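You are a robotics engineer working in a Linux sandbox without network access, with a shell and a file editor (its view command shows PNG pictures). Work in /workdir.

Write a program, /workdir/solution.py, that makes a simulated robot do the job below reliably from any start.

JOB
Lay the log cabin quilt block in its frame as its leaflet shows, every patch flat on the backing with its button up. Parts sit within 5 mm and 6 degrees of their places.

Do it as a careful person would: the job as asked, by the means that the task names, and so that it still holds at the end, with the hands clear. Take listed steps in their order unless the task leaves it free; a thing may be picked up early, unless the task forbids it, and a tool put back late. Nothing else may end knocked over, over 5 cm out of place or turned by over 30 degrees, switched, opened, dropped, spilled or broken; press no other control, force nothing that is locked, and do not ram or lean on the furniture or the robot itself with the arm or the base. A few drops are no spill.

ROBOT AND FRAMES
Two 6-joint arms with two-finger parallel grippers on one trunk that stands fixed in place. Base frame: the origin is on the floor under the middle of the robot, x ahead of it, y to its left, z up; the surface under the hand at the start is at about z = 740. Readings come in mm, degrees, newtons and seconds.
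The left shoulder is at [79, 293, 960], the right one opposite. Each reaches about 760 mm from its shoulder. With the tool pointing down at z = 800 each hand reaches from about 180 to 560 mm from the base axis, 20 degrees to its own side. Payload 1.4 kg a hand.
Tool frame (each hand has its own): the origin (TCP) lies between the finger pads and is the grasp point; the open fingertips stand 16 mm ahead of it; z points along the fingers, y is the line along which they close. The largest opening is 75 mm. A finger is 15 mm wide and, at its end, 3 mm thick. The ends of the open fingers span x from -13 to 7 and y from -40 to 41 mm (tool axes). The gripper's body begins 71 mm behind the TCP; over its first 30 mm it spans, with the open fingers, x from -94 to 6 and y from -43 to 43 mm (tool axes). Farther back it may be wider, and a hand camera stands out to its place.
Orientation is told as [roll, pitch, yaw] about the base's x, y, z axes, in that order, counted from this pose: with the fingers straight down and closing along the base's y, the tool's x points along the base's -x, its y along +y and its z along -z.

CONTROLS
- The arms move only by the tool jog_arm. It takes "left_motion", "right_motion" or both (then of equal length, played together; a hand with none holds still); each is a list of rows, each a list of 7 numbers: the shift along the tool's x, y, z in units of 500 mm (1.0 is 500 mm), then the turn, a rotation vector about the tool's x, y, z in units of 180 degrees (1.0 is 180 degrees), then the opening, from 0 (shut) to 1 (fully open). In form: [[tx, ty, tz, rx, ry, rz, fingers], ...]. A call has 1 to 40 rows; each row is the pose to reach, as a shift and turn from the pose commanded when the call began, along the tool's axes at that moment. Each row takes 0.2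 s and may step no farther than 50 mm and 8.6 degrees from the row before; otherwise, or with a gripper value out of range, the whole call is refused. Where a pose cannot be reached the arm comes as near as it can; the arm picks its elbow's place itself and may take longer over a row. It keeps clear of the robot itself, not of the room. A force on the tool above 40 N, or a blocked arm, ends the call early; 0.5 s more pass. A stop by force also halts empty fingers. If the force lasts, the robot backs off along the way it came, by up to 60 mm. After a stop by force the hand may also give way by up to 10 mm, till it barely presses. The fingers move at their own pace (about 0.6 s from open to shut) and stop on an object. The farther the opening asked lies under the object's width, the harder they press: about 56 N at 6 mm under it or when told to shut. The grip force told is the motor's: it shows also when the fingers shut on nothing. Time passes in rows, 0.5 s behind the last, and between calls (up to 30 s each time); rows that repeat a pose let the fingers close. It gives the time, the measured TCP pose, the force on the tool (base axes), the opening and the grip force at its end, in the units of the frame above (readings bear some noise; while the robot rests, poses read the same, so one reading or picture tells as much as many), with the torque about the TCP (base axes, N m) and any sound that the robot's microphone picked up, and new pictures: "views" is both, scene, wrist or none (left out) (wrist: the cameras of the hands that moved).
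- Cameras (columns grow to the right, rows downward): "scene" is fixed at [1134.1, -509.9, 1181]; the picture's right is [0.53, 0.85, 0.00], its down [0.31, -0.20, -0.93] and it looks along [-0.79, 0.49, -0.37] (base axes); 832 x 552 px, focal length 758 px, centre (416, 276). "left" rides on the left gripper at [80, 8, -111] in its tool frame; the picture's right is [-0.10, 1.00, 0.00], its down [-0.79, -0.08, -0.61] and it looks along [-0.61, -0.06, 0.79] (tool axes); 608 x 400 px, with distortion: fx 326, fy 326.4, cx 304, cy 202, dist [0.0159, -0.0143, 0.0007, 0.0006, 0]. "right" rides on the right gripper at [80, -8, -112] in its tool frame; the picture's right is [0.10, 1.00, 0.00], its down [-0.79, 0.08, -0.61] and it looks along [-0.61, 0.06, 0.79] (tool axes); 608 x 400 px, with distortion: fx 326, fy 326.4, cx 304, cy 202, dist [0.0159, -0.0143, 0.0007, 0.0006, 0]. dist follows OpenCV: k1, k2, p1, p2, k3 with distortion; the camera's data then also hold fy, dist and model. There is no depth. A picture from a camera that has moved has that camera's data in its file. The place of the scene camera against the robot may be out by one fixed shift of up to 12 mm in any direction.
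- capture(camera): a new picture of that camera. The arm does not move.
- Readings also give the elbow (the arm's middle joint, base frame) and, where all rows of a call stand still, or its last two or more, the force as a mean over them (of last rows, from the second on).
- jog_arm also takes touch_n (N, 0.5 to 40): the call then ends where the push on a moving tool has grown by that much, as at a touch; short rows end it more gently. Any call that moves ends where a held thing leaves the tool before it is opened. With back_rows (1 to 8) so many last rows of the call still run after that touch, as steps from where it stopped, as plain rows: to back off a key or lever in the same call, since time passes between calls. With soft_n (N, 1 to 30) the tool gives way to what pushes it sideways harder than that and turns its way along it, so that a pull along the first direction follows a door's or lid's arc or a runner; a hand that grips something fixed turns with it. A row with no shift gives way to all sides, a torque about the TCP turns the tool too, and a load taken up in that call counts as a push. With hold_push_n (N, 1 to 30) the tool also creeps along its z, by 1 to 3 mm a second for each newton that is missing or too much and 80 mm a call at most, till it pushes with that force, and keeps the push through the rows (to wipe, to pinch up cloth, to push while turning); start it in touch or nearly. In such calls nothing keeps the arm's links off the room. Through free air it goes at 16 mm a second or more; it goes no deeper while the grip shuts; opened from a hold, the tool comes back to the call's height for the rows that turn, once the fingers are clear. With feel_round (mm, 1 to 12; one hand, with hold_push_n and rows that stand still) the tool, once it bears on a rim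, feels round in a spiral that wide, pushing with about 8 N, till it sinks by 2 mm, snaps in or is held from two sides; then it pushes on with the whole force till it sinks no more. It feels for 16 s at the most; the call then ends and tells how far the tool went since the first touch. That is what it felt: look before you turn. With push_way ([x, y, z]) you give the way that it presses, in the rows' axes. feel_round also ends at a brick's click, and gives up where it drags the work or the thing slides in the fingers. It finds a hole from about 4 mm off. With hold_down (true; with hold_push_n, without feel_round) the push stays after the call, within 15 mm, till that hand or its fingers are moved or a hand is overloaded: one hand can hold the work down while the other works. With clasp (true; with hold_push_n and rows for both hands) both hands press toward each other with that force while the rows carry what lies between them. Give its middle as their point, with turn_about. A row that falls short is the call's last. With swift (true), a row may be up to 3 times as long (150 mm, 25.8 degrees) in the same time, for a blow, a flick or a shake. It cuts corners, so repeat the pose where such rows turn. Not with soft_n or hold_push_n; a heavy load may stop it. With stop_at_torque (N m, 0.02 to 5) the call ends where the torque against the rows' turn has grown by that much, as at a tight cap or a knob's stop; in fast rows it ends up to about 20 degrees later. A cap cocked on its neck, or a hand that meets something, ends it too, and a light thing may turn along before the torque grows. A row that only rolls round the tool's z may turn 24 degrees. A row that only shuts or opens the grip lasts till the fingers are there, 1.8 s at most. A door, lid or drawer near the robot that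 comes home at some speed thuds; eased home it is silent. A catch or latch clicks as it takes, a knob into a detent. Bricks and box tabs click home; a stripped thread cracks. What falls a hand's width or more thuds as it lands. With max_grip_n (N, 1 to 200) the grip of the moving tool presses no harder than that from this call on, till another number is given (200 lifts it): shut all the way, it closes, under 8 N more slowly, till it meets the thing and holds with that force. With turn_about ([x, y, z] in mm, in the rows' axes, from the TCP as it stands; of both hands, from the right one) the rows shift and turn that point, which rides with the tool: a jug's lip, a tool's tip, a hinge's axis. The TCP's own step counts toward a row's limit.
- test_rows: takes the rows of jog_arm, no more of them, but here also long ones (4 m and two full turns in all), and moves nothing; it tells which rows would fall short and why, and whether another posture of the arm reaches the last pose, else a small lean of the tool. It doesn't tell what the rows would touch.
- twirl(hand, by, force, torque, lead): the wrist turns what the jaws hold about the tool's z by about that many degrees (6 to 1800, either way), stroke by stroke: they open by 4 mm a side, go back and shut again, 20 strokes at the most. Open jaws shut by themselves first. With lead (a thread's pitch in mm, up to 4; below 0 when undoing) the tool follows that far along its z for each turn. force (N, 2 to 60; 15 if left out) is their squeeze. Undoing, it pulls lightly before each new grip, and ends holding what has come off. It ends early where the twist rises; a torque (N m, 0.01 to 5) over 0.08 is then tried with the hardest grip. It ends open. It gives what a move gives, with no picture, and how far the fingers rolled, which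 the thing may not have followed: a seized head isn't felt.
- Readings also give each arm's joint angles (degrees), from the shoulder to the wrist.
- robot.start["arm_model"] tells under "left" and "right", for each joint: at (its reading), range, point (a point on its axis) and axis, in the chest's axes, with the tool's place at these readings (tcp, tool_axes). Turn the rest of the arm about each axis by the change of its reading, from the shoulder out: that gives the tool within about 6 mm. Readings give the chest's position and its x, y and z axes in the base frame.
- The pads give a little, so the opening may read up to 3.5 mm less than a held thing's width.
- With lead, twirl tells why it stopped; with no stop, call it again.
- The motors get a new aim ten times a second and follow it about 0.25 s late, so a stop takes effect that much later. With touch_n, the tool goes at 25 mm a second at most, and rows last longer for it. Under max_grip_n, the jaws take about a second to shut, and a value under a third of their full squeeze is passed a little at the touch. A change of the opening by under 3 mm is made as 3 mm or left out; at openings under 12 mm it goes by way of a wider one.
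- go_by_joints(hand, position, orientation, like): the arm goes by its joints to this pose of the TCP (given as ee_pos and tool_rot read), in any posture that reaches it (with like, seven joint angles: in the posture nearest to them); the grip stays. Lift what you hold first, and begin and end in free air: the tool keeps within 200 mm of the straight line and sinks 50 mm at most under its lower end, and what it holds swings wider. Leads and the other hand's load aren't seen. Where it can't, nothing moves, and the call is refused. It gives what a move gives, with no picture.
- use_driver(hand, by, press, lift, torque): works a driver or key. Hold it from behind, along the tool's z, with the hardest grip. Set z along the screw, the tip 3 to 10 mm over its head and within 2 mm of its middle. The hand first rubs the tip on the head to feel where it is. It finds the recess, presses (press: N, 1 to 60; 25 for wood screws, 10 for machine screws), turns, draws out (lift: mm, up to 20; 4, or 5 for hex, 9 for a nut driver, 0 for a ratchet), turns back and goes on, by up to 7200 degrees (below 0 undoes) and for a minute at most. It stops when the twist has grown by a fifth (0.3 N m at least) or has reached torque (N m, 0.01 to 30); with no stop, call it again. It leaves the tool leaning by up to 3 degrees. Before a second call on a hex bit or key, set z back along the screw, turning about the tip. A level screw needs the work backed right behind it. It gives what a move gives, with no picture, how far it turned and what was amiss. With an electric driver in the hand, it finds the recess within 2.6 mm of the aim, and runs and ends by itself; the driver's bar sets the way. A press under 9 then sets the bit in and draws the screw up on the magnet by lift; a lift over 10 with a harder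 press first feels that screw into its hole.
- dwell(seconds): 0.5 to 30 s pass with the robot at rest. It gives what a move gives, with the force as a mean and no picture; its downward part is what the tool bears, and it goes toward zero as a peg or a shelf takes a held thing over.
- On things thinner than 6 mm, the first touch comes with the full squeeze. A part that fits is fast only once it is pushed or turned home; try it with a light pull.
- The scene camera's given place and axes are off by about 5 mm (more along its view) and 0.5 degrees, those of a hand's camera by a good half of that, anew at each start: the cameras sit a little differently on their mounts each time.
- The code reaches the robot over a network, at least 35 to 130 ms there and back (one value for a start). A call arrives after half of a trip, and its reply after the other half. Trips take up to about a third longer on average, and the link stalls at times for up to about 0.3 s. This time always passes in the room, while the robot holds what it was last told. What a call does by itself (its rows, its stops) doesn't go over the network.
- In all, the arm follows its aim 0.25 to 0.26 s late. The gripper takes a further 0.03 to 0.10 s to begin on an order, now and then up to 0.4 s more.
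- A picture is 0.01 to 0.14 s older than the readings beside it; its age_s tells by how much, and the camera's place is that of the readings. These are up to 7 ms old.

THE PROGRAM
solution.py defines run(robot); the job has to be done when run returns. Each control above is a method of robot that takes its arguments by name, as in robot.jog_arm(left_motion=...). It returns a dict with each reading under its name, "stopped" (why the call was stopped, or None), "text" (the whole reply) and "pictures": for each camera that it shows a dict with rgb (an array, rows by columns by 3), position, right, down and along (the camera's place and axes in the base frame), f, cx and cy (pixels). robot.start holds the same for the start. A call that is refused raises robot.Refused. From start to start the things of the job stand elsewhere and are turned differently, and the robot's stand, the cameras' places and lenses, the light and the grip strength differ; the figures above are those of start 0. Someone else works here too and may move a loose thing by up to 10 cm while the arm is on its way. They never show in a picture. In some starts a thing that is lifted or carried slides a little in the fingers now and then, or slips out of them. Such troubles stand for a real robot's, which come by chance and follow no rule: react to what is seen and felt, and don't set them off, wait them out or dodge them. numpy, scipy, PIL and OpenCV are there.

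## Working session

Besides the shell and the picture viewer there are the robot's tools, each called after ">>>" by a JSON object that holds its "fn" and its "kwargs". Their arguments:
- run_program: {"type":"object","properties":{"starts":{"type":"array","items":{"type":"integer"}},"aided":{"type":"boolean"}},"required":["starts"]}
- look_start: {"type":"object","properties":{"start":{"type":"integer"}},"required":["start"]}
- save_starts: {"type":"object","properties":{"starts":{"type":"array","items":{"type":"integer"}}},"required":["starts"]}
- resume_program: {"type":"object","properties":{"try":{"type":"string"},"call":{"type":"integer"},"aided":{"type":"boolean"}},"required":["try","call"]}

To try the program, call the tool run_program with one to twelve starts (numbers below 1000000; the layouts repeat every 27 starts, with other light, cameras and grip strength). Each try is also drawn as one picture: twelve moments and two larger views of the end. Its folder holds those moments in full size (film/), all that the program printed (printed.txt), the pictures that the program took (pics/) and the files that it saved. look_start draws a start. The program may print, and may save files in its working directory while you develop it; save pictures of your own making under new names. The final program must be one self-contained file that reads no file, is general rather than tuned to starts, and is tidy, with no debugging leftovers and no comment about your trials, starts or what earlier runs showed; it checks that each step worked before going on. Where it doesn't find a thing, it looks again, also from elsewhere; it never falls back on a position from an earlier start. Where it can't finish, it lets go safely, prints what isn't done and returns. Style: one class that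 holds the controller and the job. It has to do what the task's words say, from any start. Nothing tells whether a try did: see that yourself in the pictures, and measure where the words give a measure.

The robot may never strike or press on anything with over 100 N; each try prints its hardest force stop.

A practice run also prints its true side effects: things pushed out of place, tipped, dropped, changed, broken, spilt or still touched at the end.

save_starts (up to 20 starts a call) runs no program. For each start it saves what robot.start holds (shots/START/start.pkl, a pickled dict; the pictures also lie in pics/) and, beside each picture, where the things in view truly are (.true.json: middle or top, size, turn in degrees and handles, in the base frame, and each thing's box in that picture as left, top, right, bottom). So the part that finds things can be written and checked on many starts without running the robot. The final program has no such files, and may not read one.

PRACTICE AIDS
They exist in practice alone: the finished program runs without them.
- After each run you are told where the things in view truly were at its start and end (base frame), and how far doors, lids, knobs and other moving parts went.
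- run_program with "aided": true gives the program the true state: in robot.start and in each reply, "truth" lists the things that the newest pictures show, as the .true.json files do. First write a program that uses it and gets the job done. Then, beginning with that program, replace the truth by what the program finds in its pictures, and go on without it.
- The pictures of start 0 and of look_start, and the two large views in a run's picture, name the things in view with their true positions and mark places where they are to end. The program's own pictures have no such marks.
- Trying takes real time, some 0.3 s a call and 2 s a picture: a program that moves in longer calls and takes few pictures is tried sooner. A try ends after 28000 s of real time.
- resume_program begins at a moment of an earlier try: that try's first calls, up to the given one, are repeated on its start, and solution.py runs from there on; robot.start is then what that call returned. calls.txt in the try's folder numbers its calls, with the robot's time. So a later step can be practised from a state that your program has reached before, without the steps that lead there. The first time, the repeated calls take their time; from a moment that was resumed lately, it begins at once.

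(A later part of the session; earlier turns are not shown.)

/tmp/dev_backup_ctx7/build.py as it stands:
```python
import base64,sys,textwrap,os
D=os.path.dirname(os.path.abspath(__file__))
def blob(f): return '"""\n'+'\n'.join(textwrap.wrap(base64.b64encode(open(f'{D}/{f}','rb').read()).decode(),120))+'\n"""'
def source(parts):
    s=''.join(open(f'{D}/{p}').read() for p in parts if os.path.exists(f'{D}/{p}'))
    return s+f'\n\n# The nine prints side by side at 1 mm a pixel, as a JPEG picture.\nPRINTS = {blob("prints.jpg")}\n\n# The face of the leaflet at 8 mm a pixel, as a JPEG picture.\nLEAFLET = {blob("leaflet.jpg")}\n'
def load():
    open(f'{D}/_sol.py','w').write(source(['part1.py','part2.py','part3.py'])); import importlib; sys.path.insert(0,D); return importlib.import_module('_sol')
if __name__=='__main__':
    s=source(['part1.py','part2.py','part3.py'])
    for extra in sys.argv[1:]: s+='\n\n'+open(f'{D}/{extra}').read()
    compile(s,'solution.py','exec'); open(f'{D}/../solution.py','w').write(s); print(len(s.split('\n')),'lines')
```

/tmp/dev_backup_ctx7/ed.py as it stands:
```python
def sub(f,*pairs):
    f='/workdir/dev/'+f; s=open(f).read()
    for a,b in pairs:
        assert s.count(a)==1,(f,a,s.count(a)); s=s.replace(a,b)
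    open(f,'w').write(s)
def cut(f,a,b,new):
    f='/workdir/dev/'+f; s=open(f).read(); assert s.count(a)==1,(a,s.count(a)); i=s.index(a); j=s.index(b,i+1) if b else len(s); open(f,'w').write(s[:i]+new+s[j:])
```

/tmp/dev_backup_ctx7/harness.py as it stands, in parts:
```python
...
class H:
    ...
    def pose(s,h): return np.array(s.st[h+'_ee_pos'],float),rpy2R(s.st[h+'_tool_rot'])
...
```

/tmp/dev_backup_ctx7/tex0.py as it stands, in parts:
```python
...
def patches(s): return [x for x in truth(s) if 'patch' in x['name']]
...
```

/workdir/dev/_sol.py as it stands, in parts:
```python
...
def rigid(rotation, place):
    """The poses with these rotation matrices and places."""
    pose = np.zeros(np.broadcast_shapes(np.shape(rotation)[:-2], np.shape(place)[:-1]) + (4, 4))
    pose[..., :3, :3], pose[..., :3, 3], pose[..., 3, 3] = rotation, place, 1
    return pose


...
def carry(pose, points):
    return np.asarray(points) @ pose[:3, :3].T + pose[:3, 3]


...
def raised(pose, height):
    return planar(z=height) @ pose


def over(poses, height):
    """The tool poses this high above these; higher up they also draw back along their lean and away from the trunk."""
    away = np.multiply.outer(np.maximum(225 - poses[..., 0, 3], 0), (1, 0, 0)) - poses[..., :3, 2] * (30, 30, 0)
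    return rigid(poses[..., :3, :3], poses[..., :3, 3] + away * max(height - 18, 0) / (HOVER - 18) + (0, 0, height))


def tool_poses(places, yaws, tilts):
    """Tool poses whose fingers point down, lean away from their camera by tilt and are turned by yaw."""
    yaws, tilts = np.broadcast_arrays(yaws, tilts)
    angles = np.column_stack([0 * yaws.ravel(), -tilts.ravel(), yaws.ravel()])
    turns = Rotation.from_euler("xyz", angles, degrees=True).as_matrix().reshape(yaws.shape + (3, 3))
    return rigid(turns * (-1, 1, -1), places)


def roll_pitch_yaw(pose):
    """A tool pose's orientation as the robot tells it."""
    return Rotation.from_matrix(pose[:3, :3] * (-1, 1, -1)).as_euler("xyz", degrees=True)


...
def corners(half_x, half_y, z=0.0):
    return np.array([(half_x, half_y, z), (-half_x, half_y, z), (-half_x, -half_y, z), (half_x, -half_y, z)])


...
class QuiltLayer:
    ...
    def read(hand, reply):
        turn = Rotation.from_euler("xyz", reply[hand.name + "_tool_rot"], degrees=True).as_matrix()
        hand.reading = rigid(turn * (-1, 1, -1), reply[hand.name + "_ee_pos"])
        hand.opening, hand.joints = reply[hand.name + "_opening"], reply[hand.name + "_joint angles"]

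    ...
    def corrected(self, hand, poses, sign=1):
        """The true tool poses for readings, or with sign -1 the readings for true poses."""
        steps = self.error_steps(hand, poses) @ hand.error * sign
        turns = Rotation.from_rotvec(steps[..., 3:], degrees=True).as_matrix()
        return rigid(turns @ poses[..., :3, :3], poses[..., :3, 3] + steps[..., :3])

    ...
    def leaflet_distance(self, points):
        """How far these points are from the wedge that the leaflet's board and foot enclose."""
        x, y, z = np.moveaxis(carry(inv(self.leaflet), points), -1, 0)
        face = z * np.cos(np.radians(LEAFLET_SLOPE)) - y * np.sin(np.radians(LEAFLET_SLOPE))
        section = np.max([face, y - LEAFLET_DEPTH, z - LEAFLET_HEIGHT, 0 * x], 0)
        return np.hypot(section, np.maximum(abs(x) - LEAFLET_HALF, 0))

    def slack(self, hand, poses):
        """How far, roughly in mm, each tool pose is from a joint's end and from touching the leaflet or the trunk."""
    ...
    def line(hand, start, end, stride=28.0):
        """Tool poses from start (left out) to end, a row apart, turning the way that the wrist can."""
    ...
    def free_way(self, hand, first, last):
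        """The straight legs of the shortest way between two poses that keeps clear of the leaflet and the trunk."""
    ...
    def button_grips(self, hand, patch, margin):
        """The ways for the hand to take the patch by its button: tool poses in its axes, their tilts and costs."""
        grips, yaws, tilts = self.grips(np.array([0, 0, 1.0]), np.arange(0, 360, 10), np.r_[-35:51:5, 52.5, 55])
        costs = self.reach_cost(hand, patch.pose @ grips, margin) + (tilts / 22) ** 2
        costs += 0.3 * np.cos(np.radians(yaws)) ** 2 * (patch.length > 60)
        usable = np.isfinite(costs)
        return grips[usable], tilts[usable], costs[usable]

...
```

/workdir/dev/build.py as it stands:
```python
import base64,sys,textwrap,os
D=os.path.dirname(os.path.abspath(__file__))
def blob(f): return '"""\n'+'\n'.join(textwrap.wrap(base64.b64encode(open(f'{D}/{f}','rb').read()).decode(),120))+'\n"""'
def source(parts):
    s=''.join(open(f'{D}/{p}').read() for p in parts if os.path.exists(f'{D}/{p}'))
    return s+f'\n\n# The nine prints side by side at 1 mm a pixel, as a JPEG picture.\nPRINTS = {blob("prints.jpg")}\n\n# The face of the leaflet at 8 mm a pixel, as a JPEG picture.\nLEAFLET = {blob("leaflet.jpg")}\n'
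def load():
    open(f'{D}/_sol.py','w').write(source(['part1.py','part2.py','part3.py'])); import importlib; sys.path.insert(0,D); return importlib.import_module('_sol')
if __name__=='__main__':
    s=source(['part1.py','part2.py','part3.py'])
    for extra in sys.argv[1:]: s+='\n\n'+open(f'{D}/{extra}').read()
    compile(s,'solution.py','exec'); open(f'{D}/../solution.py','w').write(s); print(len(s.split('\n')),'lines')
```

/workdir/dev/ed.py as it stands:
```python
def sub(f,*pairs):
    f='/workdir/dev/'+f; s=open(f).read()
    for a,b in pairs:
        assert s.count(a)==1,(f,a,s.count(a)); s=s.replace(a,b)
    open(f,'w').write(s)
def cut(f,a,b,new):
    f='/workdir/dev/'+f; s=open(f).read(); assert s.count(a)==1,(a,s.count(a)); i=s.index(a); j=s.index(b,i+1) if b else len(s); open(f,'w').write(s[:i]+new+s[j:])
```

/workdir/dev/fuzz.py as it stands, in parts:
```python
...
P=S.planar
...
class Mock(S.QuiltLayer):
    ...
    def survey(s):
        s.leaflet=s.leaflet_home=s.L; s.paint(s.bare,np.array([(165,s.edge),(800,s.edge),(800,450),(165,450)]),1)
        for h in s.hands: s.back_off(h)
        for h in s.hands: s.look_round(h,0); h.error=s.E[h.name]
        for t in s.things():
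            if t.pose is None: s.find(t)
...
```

```bash
cd /workdir/dev && cat fuzz.py && cat debug.py
```

```text
"""Mock world: python dev/fuzz.py FIRST COUNT [v]  (seed -> layout seed%27)"""
import os; os.environ['OMP_NUM_THREADS']=os.environ['OPENBLAS_NUM_THREADS']='1'
import sys,time,io,contextlib; sys.path.insert(0,'dev')
import build; S=build.load()
from vis import truth,pickle,np,cv2
from types import SimpleNamespace as NS
from numpy.linalg import inv,norm
cv2.setNumThreads(1); np.set_printoptions(precision=0,suppress=True,linewidth=200)
P=S.planar
def leaflet(s):
    f=f'/tmp/leaf{s}.pkl'
    if not os.path.exists(f):
        d=pickle.load(open(f'shots/{s}/start.pkl','rb')); q=S.QuiltLayer(NS(start=d))
        q.find_leaflet([q.make_view(d['pictures']['scene'])]+[q.make_view(d['pictures'][h.name],h) for h in q.hands]); pickle.dump(q.leaflet,open(f,'wb'))
    return pickle.load(open(f,'rb'))
class Refused(Exception): pass
class Mock(S.QuiltLayer):
    def __init__(s,seed,verbose=False):
        L=seed%27; d=pickle.load(open(f'shots/{L}/start.pkl','rb')); super().__init__(NS(start=d,Refused=Refused))
        s.r=r=np.random.default_rng(seed); t=truth(L); s.v=verbose; s.notes=[]; s.steps=0; s.worst=0; s.calls=0
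        ps=[x for x in t if 'patch' in x['name']]; assert len(ps)==9
        ps=sorted(ps,key=lambda x:round(max(x['size'][:2])/30))
        s.T={p.name:P(*x['centre'][:2],753,x['yaw']+90) for p,x in zip(s.patches,ps)}
        f=[x for x in t if 'frame' in x['name']][0]; s.T['frame']=P(*f['centre'][:2],748.2,f['yaw'])
        s.L=leaflet(L); s.F={h.name:r.normal(size=(3,2))*[[10],[6],[3]] for h in s.hands}
        s.E={h.name:r.normal(size=3)*(3,2.3,2.3) for h in s.hands}; s.held={}
        s.move_at=r.integers(0,12) if r.random()<0.6 else -1; s.approaches=0; s.slippy=r.random()<0.4
        s.edge=min(min(S.carry(s.T[t.name],S.corners(t.half,t.half_width))[:,1].min() for t in s.things())-20,-345)
        s.lens={h.name:s.make_view(d['pictures'][h.name],h) for h in s.hands}
    def say(s,*a):
        if s.v: print(*a,file=sys.stderr)
    def off(s,h):
        A=s.arm_axes(h,h.reading)[:2]; r=norm(h.reading[:2,3]-h.base[:2]); F=s.F[h.name]
        return P(*(A@((F[0]+F[1]*(r-430)/150)*(np.interp(r,(560,680),(1,0.4)),1))+h.reading[:2,:2]@F[2]))
    def real(s,h): return inv(s.off(h))@s.true_pose(h)
    def hard(s,h,poses):
        B=S.HAND_BALLS; m=np.einsum("...ij,nj->...ni",poses[...,:3,:3],B[:,:3])+poses[...,None,:3,3]; x,y,z=np.moveaxis(m-h.base,-1,0)
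        pl=np.hypot(np.maximum(x-S.PLATE_FRONT,0),np.maximum(abs(z+S.PLATE_DROP)-S.PLATE_HALF,0)); sh=norm([x,y,np.minimum(z+60,0)],axis=0)-S.SHOULDER
        return np.minimum(s.posture(h,poses)[1],(np.minimum(pl,sh)-B[:,3]).min(-1)+3)+2
    def anchor(s,h): h.adrift=False
    def jog(s,h,poses,opening=None,**k):
        s.calls+=1; poses=np.array(list(poses)); h.asked=h.asked if opening is None else opening
        bad=np.flatnonzero(s.hard(h,poses)<0); n=bad[0] if len(bad) else len(poses); slip=False
        if h.name in s.held and s.held[h.name][0] is not s.frame and s.slippy and n>6 and h.reading[2,3]>810 and poses[n-1][2,3]>810 and s.r.random()<0.04:
            n=s.r.integers(1,n); slip=True
        if n: h.command=h.reading=poses[n-1]
        if h.name in s.held:
            t,rel=s.held[h.name]; new=s.real(h)@rel
            if t is s.frame:
                new=S.level(new,748.2); inside=[p for p in s.patches if s.inside(p)]
                for p in s.patches:
                    if p in inside: s.T[p.name]=new@inv(s.T['frame'])@s.T[p.name]
                    elif s.overlap(np.vstack([s.footprint(t,x) for x in (s.T['frame'],new)]),s.footprint(p,s.T[p.name],-3)): s.notes.append('bump '+p.name[:2])
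            s.T[t.name]=new
            if h.asked>20 or slip:
                del s.held[h.name]
                if t is not s.frame:
                    s.T[t.name]=S.level(new,753+8.2*s.inside(t))
                    if slip: s.T[t.name]=s.free_spot(t,40); s.say('SLIP',t.name,s.T[t.name][:2,3])
                    elif not s.inside(t) and s.clash(t,s.T[t.name],-2): s.notes.append('put on something '+t.name[:2])
        elif h.asked==0 and opening==0:
            tool=s.real(h); tip=S.carry(tool,(0,0,11))
            for t in s.things():
                x=S.carry(inv(s.T[t.name]),tip)
                if (abs(abs(x[:2]).max()-82.5)<14 if t is s.frame else norm(x[:2])<11) and tip[2]<780: s.held[h.name]=(t,inv(tool)@s.T[t.name])
        h.opening=12.5 if h.name in s.held else h.asked
        if len(bad) or slip:
            h.adrift=True; s.check_grip(h); h.refused.append(poses[min(39,len(poses)-1)]); s.say('short',h.name,h.reading[:3,3]); s.notes.append('short')
            raise RuntimeError(f'the {h.name} arm fell short')
    def inside(s,p): return abs((inv(s.T['frame'])@s.T[p.name])[:2,3]).max()<75
    def clash(s,t,pose,m):
        f=s.footprint(t,pose,m)
        if f[:,0].min()<150 or f[:,1].min()<s.edge-20 or f[:,0].max()>860: return True
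        if s.L is not None and s.overlap(f,S.carry(s.L@P(y=96),S.corners(212,96))[:,:2]): return True
        return any(s.overlap(f,s.footprint(o,s.T[o.name])) for o in s.things() if o is not t and not (t is s.frame and s.inside(o)))
    def free_spot(s,t,far):
        for k in range(300):
            d=s.r.uniform(0.3,1)*far*(1+max(0,k-30)/30)*np.exp(2j*np.pi*s.r.random()); pose=S.level(P(d.real,d.imag)@s.T[t.name]@P(yaw=s.r.normal()*15),748.2 if t is s.frame else 753)
            if not s.clash(t,pose,8) and pose[0,3]>190 and min(norm(pose[:2,3]-h.base[:2]) for h in s.hands)<(730 if t is s.frame else 680): return pose
        return s.T[t.name]
    def approach(s,h,t,*a):
        if s.approaches==s.move_at and not (t is not s.frame and s.inside(t)) and not (t is s.frame and s.in_frame()):
            s.T[t.name]=s.free_spot(t,100); s.say('MOVED',t.name,s.T[t.name][:2,3])
        s.approaches+=1; s.say(' approach',h.name,t.name,t.pose[:2,3],'true',s.T[t.name][:2,3],'tilt',round(np.degrees(np.arccos(min(1,-a[0][2,2])))),'daring',s.daring); super().approach(h,t,*a)
    def snapshot(s,h): s.look(h,*[t for t in s.things() if t.pose is None])
    def take_stock(s,views): pass
    def look(s,h,*wanted):
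        s.calls+=1; h.looked=(h,h.reading); v=s.lens[h.name]; v.camera=s.true_pose(h)@h.mount; C=v.camera[:3,3]; seen=[h.load] if h.name in s.held else []
        if h.load and h.name in s.held: h.grip=s.held[h.name][1]@P(yaw=0) if False else h.grip
        for t in s.things():
            if t is h.load or (t.pose is None and t not in wanted): continue
            pose=P(*s.r.normal(size=2)*norm(C-s.T[t.name][:3,3])/250)@s.off(h)@s.T[t.name]
            if t not in wanted and norm(pose[:2,3]-t.pose[:2,3])>35: continue
            G=S.carry(pose,S.lattice(t.half,t.half_width,t.half_width/2)); px=s.project(v,G)
            ok=(px>0).all(-1)&(px[...,0]<608)&(px[...,1]<300); Ls=G[...,None,:]+np.linspace(0,1,30)[:,None]*(C-G[...,None,:])
            ok&=~((Ls[...,0]<168)&(abs(Ls[...,2]-833)<30)).any(-1)
            if ok.mean()>(0.3 if t is s.frame else 0.55) and s.overlooks(v,pose,400 if t is s.frame or t in wanted else 330,9 if t in wanted else 1.4):
                if t is not s.frame and s.inside(t) and s.frame not in seen: continue
                s.record(t,pose,h.looked); seen.append(t)
        return all(t in seen for t in wanted)
    def survey(s):
        s.leaflet=s.leaflet_home=s.L; s.paint(s.bare,np.array([(165,s.edge),(800,s.edge),(800,450),(165,450)]),1)
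        for h in s.hands: s.back_off(h)
        for h in s.hands: s.look_round(h,0); h.error=s.E[h.name]
        for t in s.things():
            if t.pose is None: s.find(t)
    def step(s):
        s.steps+=1; s.worst=max(s.worst,s.failures)
        try: return super().step()
        except Exception as e: s.say('FAIL',e); raise
    def set_aside(s,p,*a): s.say('ASIDE',p.name); super().set_aside(p,*a)
    def lay(s,h,p,*a): s.say('LAY',p.name,h.name); super().lay(h,p,*a)
    def plan_place(s):
        p=super().plan_place(); s.say('PLACE',None if p is None else p[:2,3]); return p
def one(seed,v=False):
    t=time.time(); q=Mock(seed,v); out=io.StringIO()
    with contextlib.redirect_stdout(out): q.do_job()
    L=out.getvalue().strip().split('\n'); ok=L[-1]=='The block is laid.'
    return seed,ok,q.steps,q.worst,q.calls,q.notes,[l for l in L if l.startswith('Not')],[l for l in L if l.startswith('Try')],time.time()-t
if __name__=='__main__':
    a,n=int(sys.argv[1]),int(sys.argv[2])
    if len(sys.argv)>3: print(one(a,True)); sys.exit()
    from multiprocessing import Pool; import collections
    R=[]; C=collections.Counter()
    with Pool(2) as pool:
        for r in pool.imap_unordered(one,[s for s in range(a,a+n) if s%27!=3]):
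            R.append(r); C.update(x.split(' ')[0] for x in r[5])
            if not r[1] or r[3]>3 or r[2]>28: print(r[0],'L%d'%(r[0]%27),r[1],'steps',r[2],'worst',r[3],dict(collections.Counter(r[5])),[x[:90] for x in r[6][:1]],flush=True)
    print(len(R),'runs',sum(r[1] for r in R),'ok; steps',np.mean([r[2] for r in R]).round(1),'worst',dict(collections.Counter(r[3] for r in R)),dict(C),'%.1f s'%np.mean([r[-1] for r in R]))
import sys, pickle, time, traceback, inspect
np.set_printoptions(precision=1, suppress=True, linewidth=200)


class Tap:
    def __init__(s, robot):
        s.r, s.start, s.Refused, s.log, s.clock = robot, robot.start, robot.Refused, [], 0

    def __getattr__(s, name):
        def call(**kw):
            reply = getattr(s.r, name)(**kw)
            s.clock = reply.get("clock", s.clock)
            keep = {k: v for k, v in reply.items() if k != "text" or reply.get("stopped") or "out of reach" in v}
            keep["pictures"] = {c: {**p, "rgb": cv2.imencode(".png", p["rgb"])[1]} for c, p in reply.get("pictures", {}).items()}
            s.log.append((name, kw, keep))
            return reply
        return call


class Debug(QuiltLayer):
    out, states = [], {}

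    def say(s, *a):
        s.out.append(f"{len(s.robot.log)} " + " ".join(str(x) for x in a))

    def observe(s, view, wanted=()):
        s.states[len(s.robot.log)] = pickle.dumps(({k: v for k, v in vars(s).items() if k in ("hands", "patches", "frame", "leaflet")}, view.hand.name, [w.name for w in wanted]))
        t = time.time(); seen = super().observe(view, wanted); h = view.hand; tool = view.camera @ inv(h.mount)
        line = f"look {h.name[0]} {tool[:3, 3].round().astype(int)} e{h.error} op{view.opening} " + ",".join(x.name[:2] for x in seen)
        if h.load:
            rel = untwist(inv(h.load.cell) @ inv(s.frame.pose) @ tool @ h.grip @ planar(yaw=h.load.period * round((heading(s.frame.pose @ h.load.cell) - heading(tool @ h.grip)) / h.load.period)))
            c = h.load.cell[:3, :3]; line += f" held{h.grip[:3, 3]} " + (f"cell{np.r_[c @ rel[:3], rel[3:]]}" if norm(rel[:2]) < 40 else "")
        for w in wanted if len(wanted) < 3 else ():
            if w.pose is not None and not h.load:
                line += f" {w.name}@{(inv(tool) @ w.pose)[:3, 3]}" if w is not s.frame else f" frame{w.pose[:2, 3]} {heading(w.pose):.1f}"
        s.say(line, f"{time.time() - t:.1f}s")
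        return seen

    def block(s):
        s.say("block", " ".join(f"{p.name[:2]}{np.r_[(p.in_frame - p.cell)[:2, 3], wrap(heading(p.in_frame) - heading(p.cell), p.period)]}" for p in s.patches if p.in_frame is not None), [p.name for p in s.patches if not s.lies_flat(p, p.pose)] or "")

    def lay(s, hand, patch, *a):
        s.say("LAY", patch.name, hand.name, f"tilt {np.degrees(np.arccos(min(1, -a[0][2, 2]))):.0f} yaw {heading(a[0]):.0f}")
        super().lay(hand, patch, *a)

    def inspect(s):
        super().inspect(); s.block()

    def set_aside(s, patch, *a):
        s.say("ASIDE", patch.name); super().set_aside(patch, *a)

    def plan_place(s):
        p = super().plan_place(); s.say("PLACE", *((p[:2, 3], heading(p)) if p is not None else ("[none]",))); return p

    def survey(s):
        super().survey(); s.say("MAP", [(t.name[:2], *t.pose[:2, 3].round().astype(int).tolist(), round(heading(t.pose))) for t in s.things()])

    def recover(s):
        s.say("RECOVER"); super().recover()

    def step(s):
        try:
            return super().step()
        except Exception:
            s.say("FAIL", traceback.format_exc().strip().split("\n")[-1], [f.name for f in traceback.extract_tb(sys.exc_info()[2])][2:]); raise

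    def press(s, hand, poses):
        s.say("PRESS", len(poses)); return super().press(hand, poses)


def run(robot):
    tap = Tap(robot); q = Debug(tap); t = time.time()
    try:
        q.do_job()
    except Exception:
        q.say(traceback.format_exc()); print(traceback.format_exc()[-600:])
    finally:
        open("trace.txt", "w").write("\n".join(q.out) + "\n")
        pickle.dump((robot.start, tap.log), open("log.pkl", "wb"))
        pickle.dump(q.states, open("states.pkl", "wb"))
        print(len(tap.log), "calls", round(time.time() - t), "s")
```

```bash
cd /workdir && cat > dev/t_way.py <<'E'
"""How often free_way finds a way to / from the grips that planning deems usable, for patches in tight places."""
import os; os.environ['OMP_NUM_THREADS']='1'
import sys,time; sys.path.insert(0,'dev')
from fuzz import *
def case(seed):
    q=Mock(seed); 
    with contextlib.redirect_stdout(io.StringIO()): q.survey()
    r=np.random.default_rng(seed); out=[]
    h=q.hands[1]; park=S.tool_poses(h.base+(300,40*h.side,130),8.0*h.side,35.0)
    for k in range(6):
        p=q.patches[2]; p.pose=P(r.uniform(215,300),r.uniform(200,330),753,r.uniform(0,180))
        if q.leaflet_distance(S.carry(p.pose,S.corners(p.half,15))).min()<15: continue
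        for q.daring in (0.,10.,20.,28.):
            g,t,c=q.button_grips(h,p,6-q.daring/6)
            if len(g): break
        else: out.append(('nogrip',p.pose[:2,3])); continue
        for i in np.argsort(c)[[0,min(3,len(c)-1)]]:
            goal=q.corrected(h,S.over(p.pose@g[i],S.HOVER),-1); last=S.raised(goal,max(0,S.CARRYING_HEIGHT-q.corrected(h,goal)[2,3]))
            h.refused=[]; t0=time.time()
            try: n=len(q.free_way(h,park,last)); res='ok'
            except RuntimeError: res='NO'
            h.refused=[]
            out.append((res,p.pose[:2,3],q.daring,t[i],round(S.roll_pitch_yaw(last)[2]),round(float(q.slack(h,last)),1),round(time.time()-t0,1)))
    return out
if __name__=='__main__':
    import collections; C=collections.Counter(); T=[]
    for seed in [2,29,56,83,17,44,21,48,24,51,20,47]:
        for o in case(seed):
            C[o[0]]+=1
            if o[0]!='nogrip': T.append(o[-1])
            if o[0]=='NO' and len(sys.argv)>1: print(seed,*o)
    print(C,np.mean(T),max(T))
E
python dev/t_way.py v
```

```text
2 NO [271. 273.] 10.0 -5.0 117 9.2 0.2
2 NO [269. 326.] 10.0 -5.0 113 11.7 0.2
29 NO [248. 249.] 0.0 0.0 94 6.1 0.2
29 NO [248. 249.] 0.0 0.0 94 6.1 0.2
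29 NO [235. 302.] 0.0 -35.0 83 9.8 0.2
29 NO [235. 302.] 0.0 -35.0 83 9.8 0.2
29 NO [299. 312.] 10.0 -35.0 125 5.2 0.2
29 NO [299. 312.] 10.0 -35.0 125 5.2 0.2
29 NO [231. 309.] 0.0 -30.0 77 10.9 0.2
29 NO [231. 309.] 0.0 -35.0 77 10.4 0.2
56 NO [277. 271.] 10.0 -15.0 123 5.3 0.2
56 NO [277. 271.] 10.0 -30.0 115 5.1 0.2
83 NO [290. 253.] 10.0 -35.0 117 5.6 0.2
83 NO [290. 253.] 10.0 -35.0 117 5.6 0.2
83 NO [266. 264.] 10.0 0.0 112 8.8 0.2
83 NO [266. 264.] 10.0 -5.0 102 6.2 0.2
83 NO [274. 252.] 10.0 -10.0 116 10.0 0.2
83 NO [251. 280.] 0.0 -15.0 89 6.4 0.2
83 NO [251. 280.] 0.0 -30.0 89 7.0 0.2
17 NO [251. 279.] 20.0 5.0 103 9.5 0.2
17 NO [251. 279.] 20.0 -5.0 92 8.9 0.2
17 NO [222. 330.] 10.0 -30.0 68 7.5 0.2
17 NO [222. 330.] 10.0 -35.0 68 5.8 0.2
44 NO [267. 324.] 20.0 -10.0 114 8.4 0.2
44 NO [267. 324.] 20.0 5.0 124 3.0 0.2
21 NO [281. 279.] 10.0 -10.0 117 11.8 0.2
21 NO [223. 282.] 10.0 -10.0 55 6.5 0.2
48 NO [274. 285.] 10.0 0.0 115 8.8 0.2
48 NO [255. 249.] 0.0 5.0 92 6.7 0.2
24 NO [285. 293.] 0.0 -5.0 114 13.3 0.2
51 NO [295. 240.] 0.0 -15.0 116 10.7 0.2
51 NO [295. 240.] 0.0 -25.0 116 11.7 0.2
51 NO [283. 295.] 0.0 0.0 116 14.2 0.2
51 NO [283. 295.] 0.0 5.0 116 9.7 0.2
51 NO [299. 228.] 0.0 -30.0 114 14.3 0.2
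20 NO [223. 328.] 10.0 -25.0 64 6.4 0.2
20 NO [223. 328.] 10.0 -25.0 64 6.4 0.2
20 NO [253. 283.] 20.0 -5.0 99 10.3 0.2
20 NO [253. 283.] 20.0 5.0 99 7.1 0.2
47 NO [278. 298.] 20.0 -30.0 115 5.7 0.2
47 NO [278. 298.] 20.0 -35.0 115 3.7 0.2
47 NO [224. 326.] 10.0 -15.0 67 9.1 0.2
47 NO [224. 326.] 10.0 -30.0 67 5.1 0.2
47 NO [262. 307.] 20.0 0.0 120 9.2 0.2
47 NO [262. 307.] 20.0 5.0 120 4.3 0.2
Counter({'ok': 85, 'NO': 45}) 0.1423076923076923 0.2
```

```bash
cd /workdir && cat > dev/t_way2.py <<'E'
import os; os.environ['OMP_NUM_THREADS']='1'
import sys,time; sys.path.insert(0,'dev')
from t_way import *
from heapq import heappush,heappop
raised,planar,tool_poses,CARRYING_HEIGHT=S.raised,S.planar,S.tool_poses,S.CARRYING_HEIGHT
def make(mode):
    def free_way(self, hand, first, last):
        bearings = np.radians(np.array([-15, 15, 40, 65]) * -hand.side)
        tiers = [(CARRYING_HEIGHT + 10, 0)] + ([] if hand.load else [(930, 5), (1080, 35)])
        stops = [first, last, raised(first, last[2, 3] - first[2, 3])]
        stops += [tool_poses((*hand.base[:2] + radius * np.array([np.cos(bearing), np.sin(bearing)]), z),
                             np.degrees(bearing), tilt)
                  for z, tilt in tiers for radius in (280, 380) for bearing in bearings]
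        stops += [planar(x, -y * hand.side, z) @ end
                  for end in (first, last) for x, y in ((0, 80), (0, 160), (0, 240), (70, 240)) for z in (0, 60)]
        ends = np.array([first, last]); cap=12; slope=0.1; less=3
        if 'cap' in mode: cap=6
        if 'flat' in mode: slope=0.03
        if 'turn' in mode:
            stops += [planar(*end[:3,3]+(x,-y*hand.side,0),-a*hand.side)@planar(*-end[:3,3])@end for end in (first,last) for x,y,a in ((0,80,20),(0,160,40),(0,160,70),(0,240,70),(0,240,110),(40,240,150))]
        if 'rand' in mode:
            r=np.random.default_rng(0); N=600
            for end in (first,last):
                _,pitch,yaw=S.roll_pitch_yaw(end); u=r.uniform(-1,1,(N,5))
                c=tool_poses(end[:3,3]+u[:,:3]*(60,120,40)+(0,-100*hand.side,40),yaw+u[:,3]*70,-pitch+u[:,4]*20)
                stops+=list(c[self.slack(hand,c)>12][:30])
        tightest = self.slack(hand, ends) - less
        def is_clear(leg):
            needed = (tightest + slope * norm(leg[:, None, :3, 3] - ends[:, :3, 3], axis=2)).min(1)
            return (self.slack(hand, leg) >= np.minimum(needed, cap)).all()
        queue, reached = [(0, 0, 0, [])], set()
        while queue:
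            cost, index, _, legs = heappop(queue)
            if index in reached or (legs and not is_clear(legs[-1])): continue
            if index == 1: return legs
            reached.add(index)
            for other in set(range(len(stops))) - reached:
                leg = self.line(hand, stops[index], stops[other])
                heappush(queue, (cost + len(leg) + 2 + 4 * (other != 1), other, index, legs + [leg]))
        raise RuntimeError("no")
    return free_way
def go(mode):
    import collections; Mock.free_way=make(mode); C=collections.Counter(); T=[]
    for seed in [2,29,56,83,17,44,21,48,24,51,20,47]:
        for o in case(seed):
            C[o[0]]+=1
            if o[0]!='nogrip': T.append(o[-1])
    return mode,dict(C),round(np.mean(T),2),max(T)
if __name__=='__main__':
    from multiprocessing import Pool
    with Pool(2) as p:
        for r in p.imap(go,sys.argv[1:]): print(r,flush=True)
E
python dev/t_way2.py cap flat turn rand turn+flat turn+cap
```

```text
('cap', {'ok': 93, 'NO': 37}, np.float64(0.14), 0.2)
('flat', {'ok': 89, 'NO': 41}, np.float64(0.14), 0.2)
('turn', {'ok': 85, 'NO': 45}, np.float64(0.23), 0.3)
('rand', {'ok': 130}, np.float64(0.77), 1.2)
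('turn+flat', {'ok': 89, 'NO': 41}, np.float64(0.26), 0.4)
('turn+cap', {'ok': 93, 'NO': 37}, np.float64(0.27), 0.4)
```

```bash
cd /workdir && python - <<'E'
s=open('dev/t_way2.py').read()
s=s.replace("        tightest = self.slack(hand, ends) - less","""        if 'only' in mode: stops=stops[:-16]
        if 'yaw' in mode:
            r=np.random.default_rng(0); N=600
            for end in (first,last):
                u=r.uniform((-60,-20,0,-70),(60,220,80,70),(N,4))
                c=S.rigid(S.Rotation.from_euler('z',u[:,3:],degrees=True).as_matrix()@end[:3,:3],end[:3,3]+u[:,:3]*(1,-hand.side,1))
                stops+=list(c[self.slack(hand,c)>12][:40 if '40' in mode else 20])
        tightest = self.slack(hand, ends) - less""")
open('dev/t_way2.py','w').write(s)
E
python dev/t_way2.py yaw yaw+only yaw+only+40 yaw+40
```

```text
('yaw', {'ok': 125, 'NO': 5}, np.float64(0.59), 1.0)
('yaw+only', {'ok': 125, 'NO': 5}, np.float64(0.39), 0.7)
('yaw+only+40', {'ok': 130}, np.float64(0.85), 1.6)
('yaw+40', {'ok': 130}, np.float64(1.05), 1.8)
```

```bash
cd /workdir/dev && for p in 1 2 3; do cp part$p.py part${p}_037.bak; done && python - <<'E'
from ed import sub
sub('part2.py',("""        stops += [planar(x, -y * hand.side, z) @ end
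                  for end in (first, last) for x, y in ((0, 80), (0, 160), (0, 240), (70, 240)) for z in (0, 60)]
        ends = np.array([first, last])
        tightest = self.slack(hand, ends) - 3
""","""        ends = np.array([first, last])
        tightest = self.slack(hand, ends) - 3
        # Stops scattered inward of each end lead out of a narrow corner.
        for end in ends:
            steps = self.chance.uniform((-60, -20, 0, -70), (60, 220, 80, 70), (600, 4)) * (1, -hand.side, 1, 1)
            turns = Rotation.from_euler("z", steps[:, 3:], degrees=True).as_matrix()
            nearby = rigid(turns @ end[:3, :3], end[:3, 3] + steps[:, :3])
            stops += list(nearby[self.slack(hand, nearby) > 12][:40])
"""))
E
cd /workdir && python dev/t_way.py && time python dev/fuzz.py 0 108
```

```text
Counter({'ok': 130}) 0.7184615384615385 1.2
4 L4 False steps 8 worst 7 {} ['Not done: there is no way to move the pink patch aside. Not in place when last seen: red p']
Still running in the background as job /tmp/bash_jobs.1000/31b14e497aaf (pid 14157).
```

```bash
cd /workdir; J=/tmp/bash_jobs.1000/31b14e497aaf; cat $J/stdout $J/stderr; ls $J; ps aux | grep fuzz | head -5; grep -n "scattered" -A6 dev/part2.py
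```

```text
Counter({'ok': 130}) 0.7184615384615385 1.2
4 L4 False steps 8 worst 7 {} ['Not done: there is no way to move the pink patch aside. Not in place when last seen: red p']
pid
stderr
stdout
waiter
agent    14189  0.0  0.0   4320  2652 ?        S    15:12   0:00 grep fuzz
344:        # Stops scattered inward of each end lead out of a narrow corner.
345-        for end in ends:
346-            steps = self.chance.uniform((-60, -20, 0, -70), (60, 220, 80, 70), (600, 4)) * (1, -hand.side, 1, 1)
347-            turns = Rotation.from_euler("z", steps[:, 3:], degrees=True).as_matrix()
348-            nearby = rigid(turns @ end[:3, :3], end[:3, 3] + steps[:, :3])
349-            stops += list(nearby[self.slack(hand, nearby) > 12][:40])
350-
```

```bash
J=/tmp/bash_jobs.1000/31b14e497aaf; cat $J/stdout $J/stderr
```

```text
Counter({'ok': 130}) 0.7184615384615385 1.2
4 L4 False steps 8 worst 7 {} ['Not done: there is no way to move the pink patch aside. Not in place when last seen: red p']
85 L4 False steps 0 worst 0 {} ['Not done: the frame is nowhere to be seen. Not in place when last seen: red patch, yellow ']
104 runs 102 ok; steps 12.8 worst {0: 52, 1: 47, 7: 1, 2: 4} {'bump': 4, 'put': 5} 24.5 s

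real	21m24.573s
user	41m58.525s
sys	0m0.546s
```

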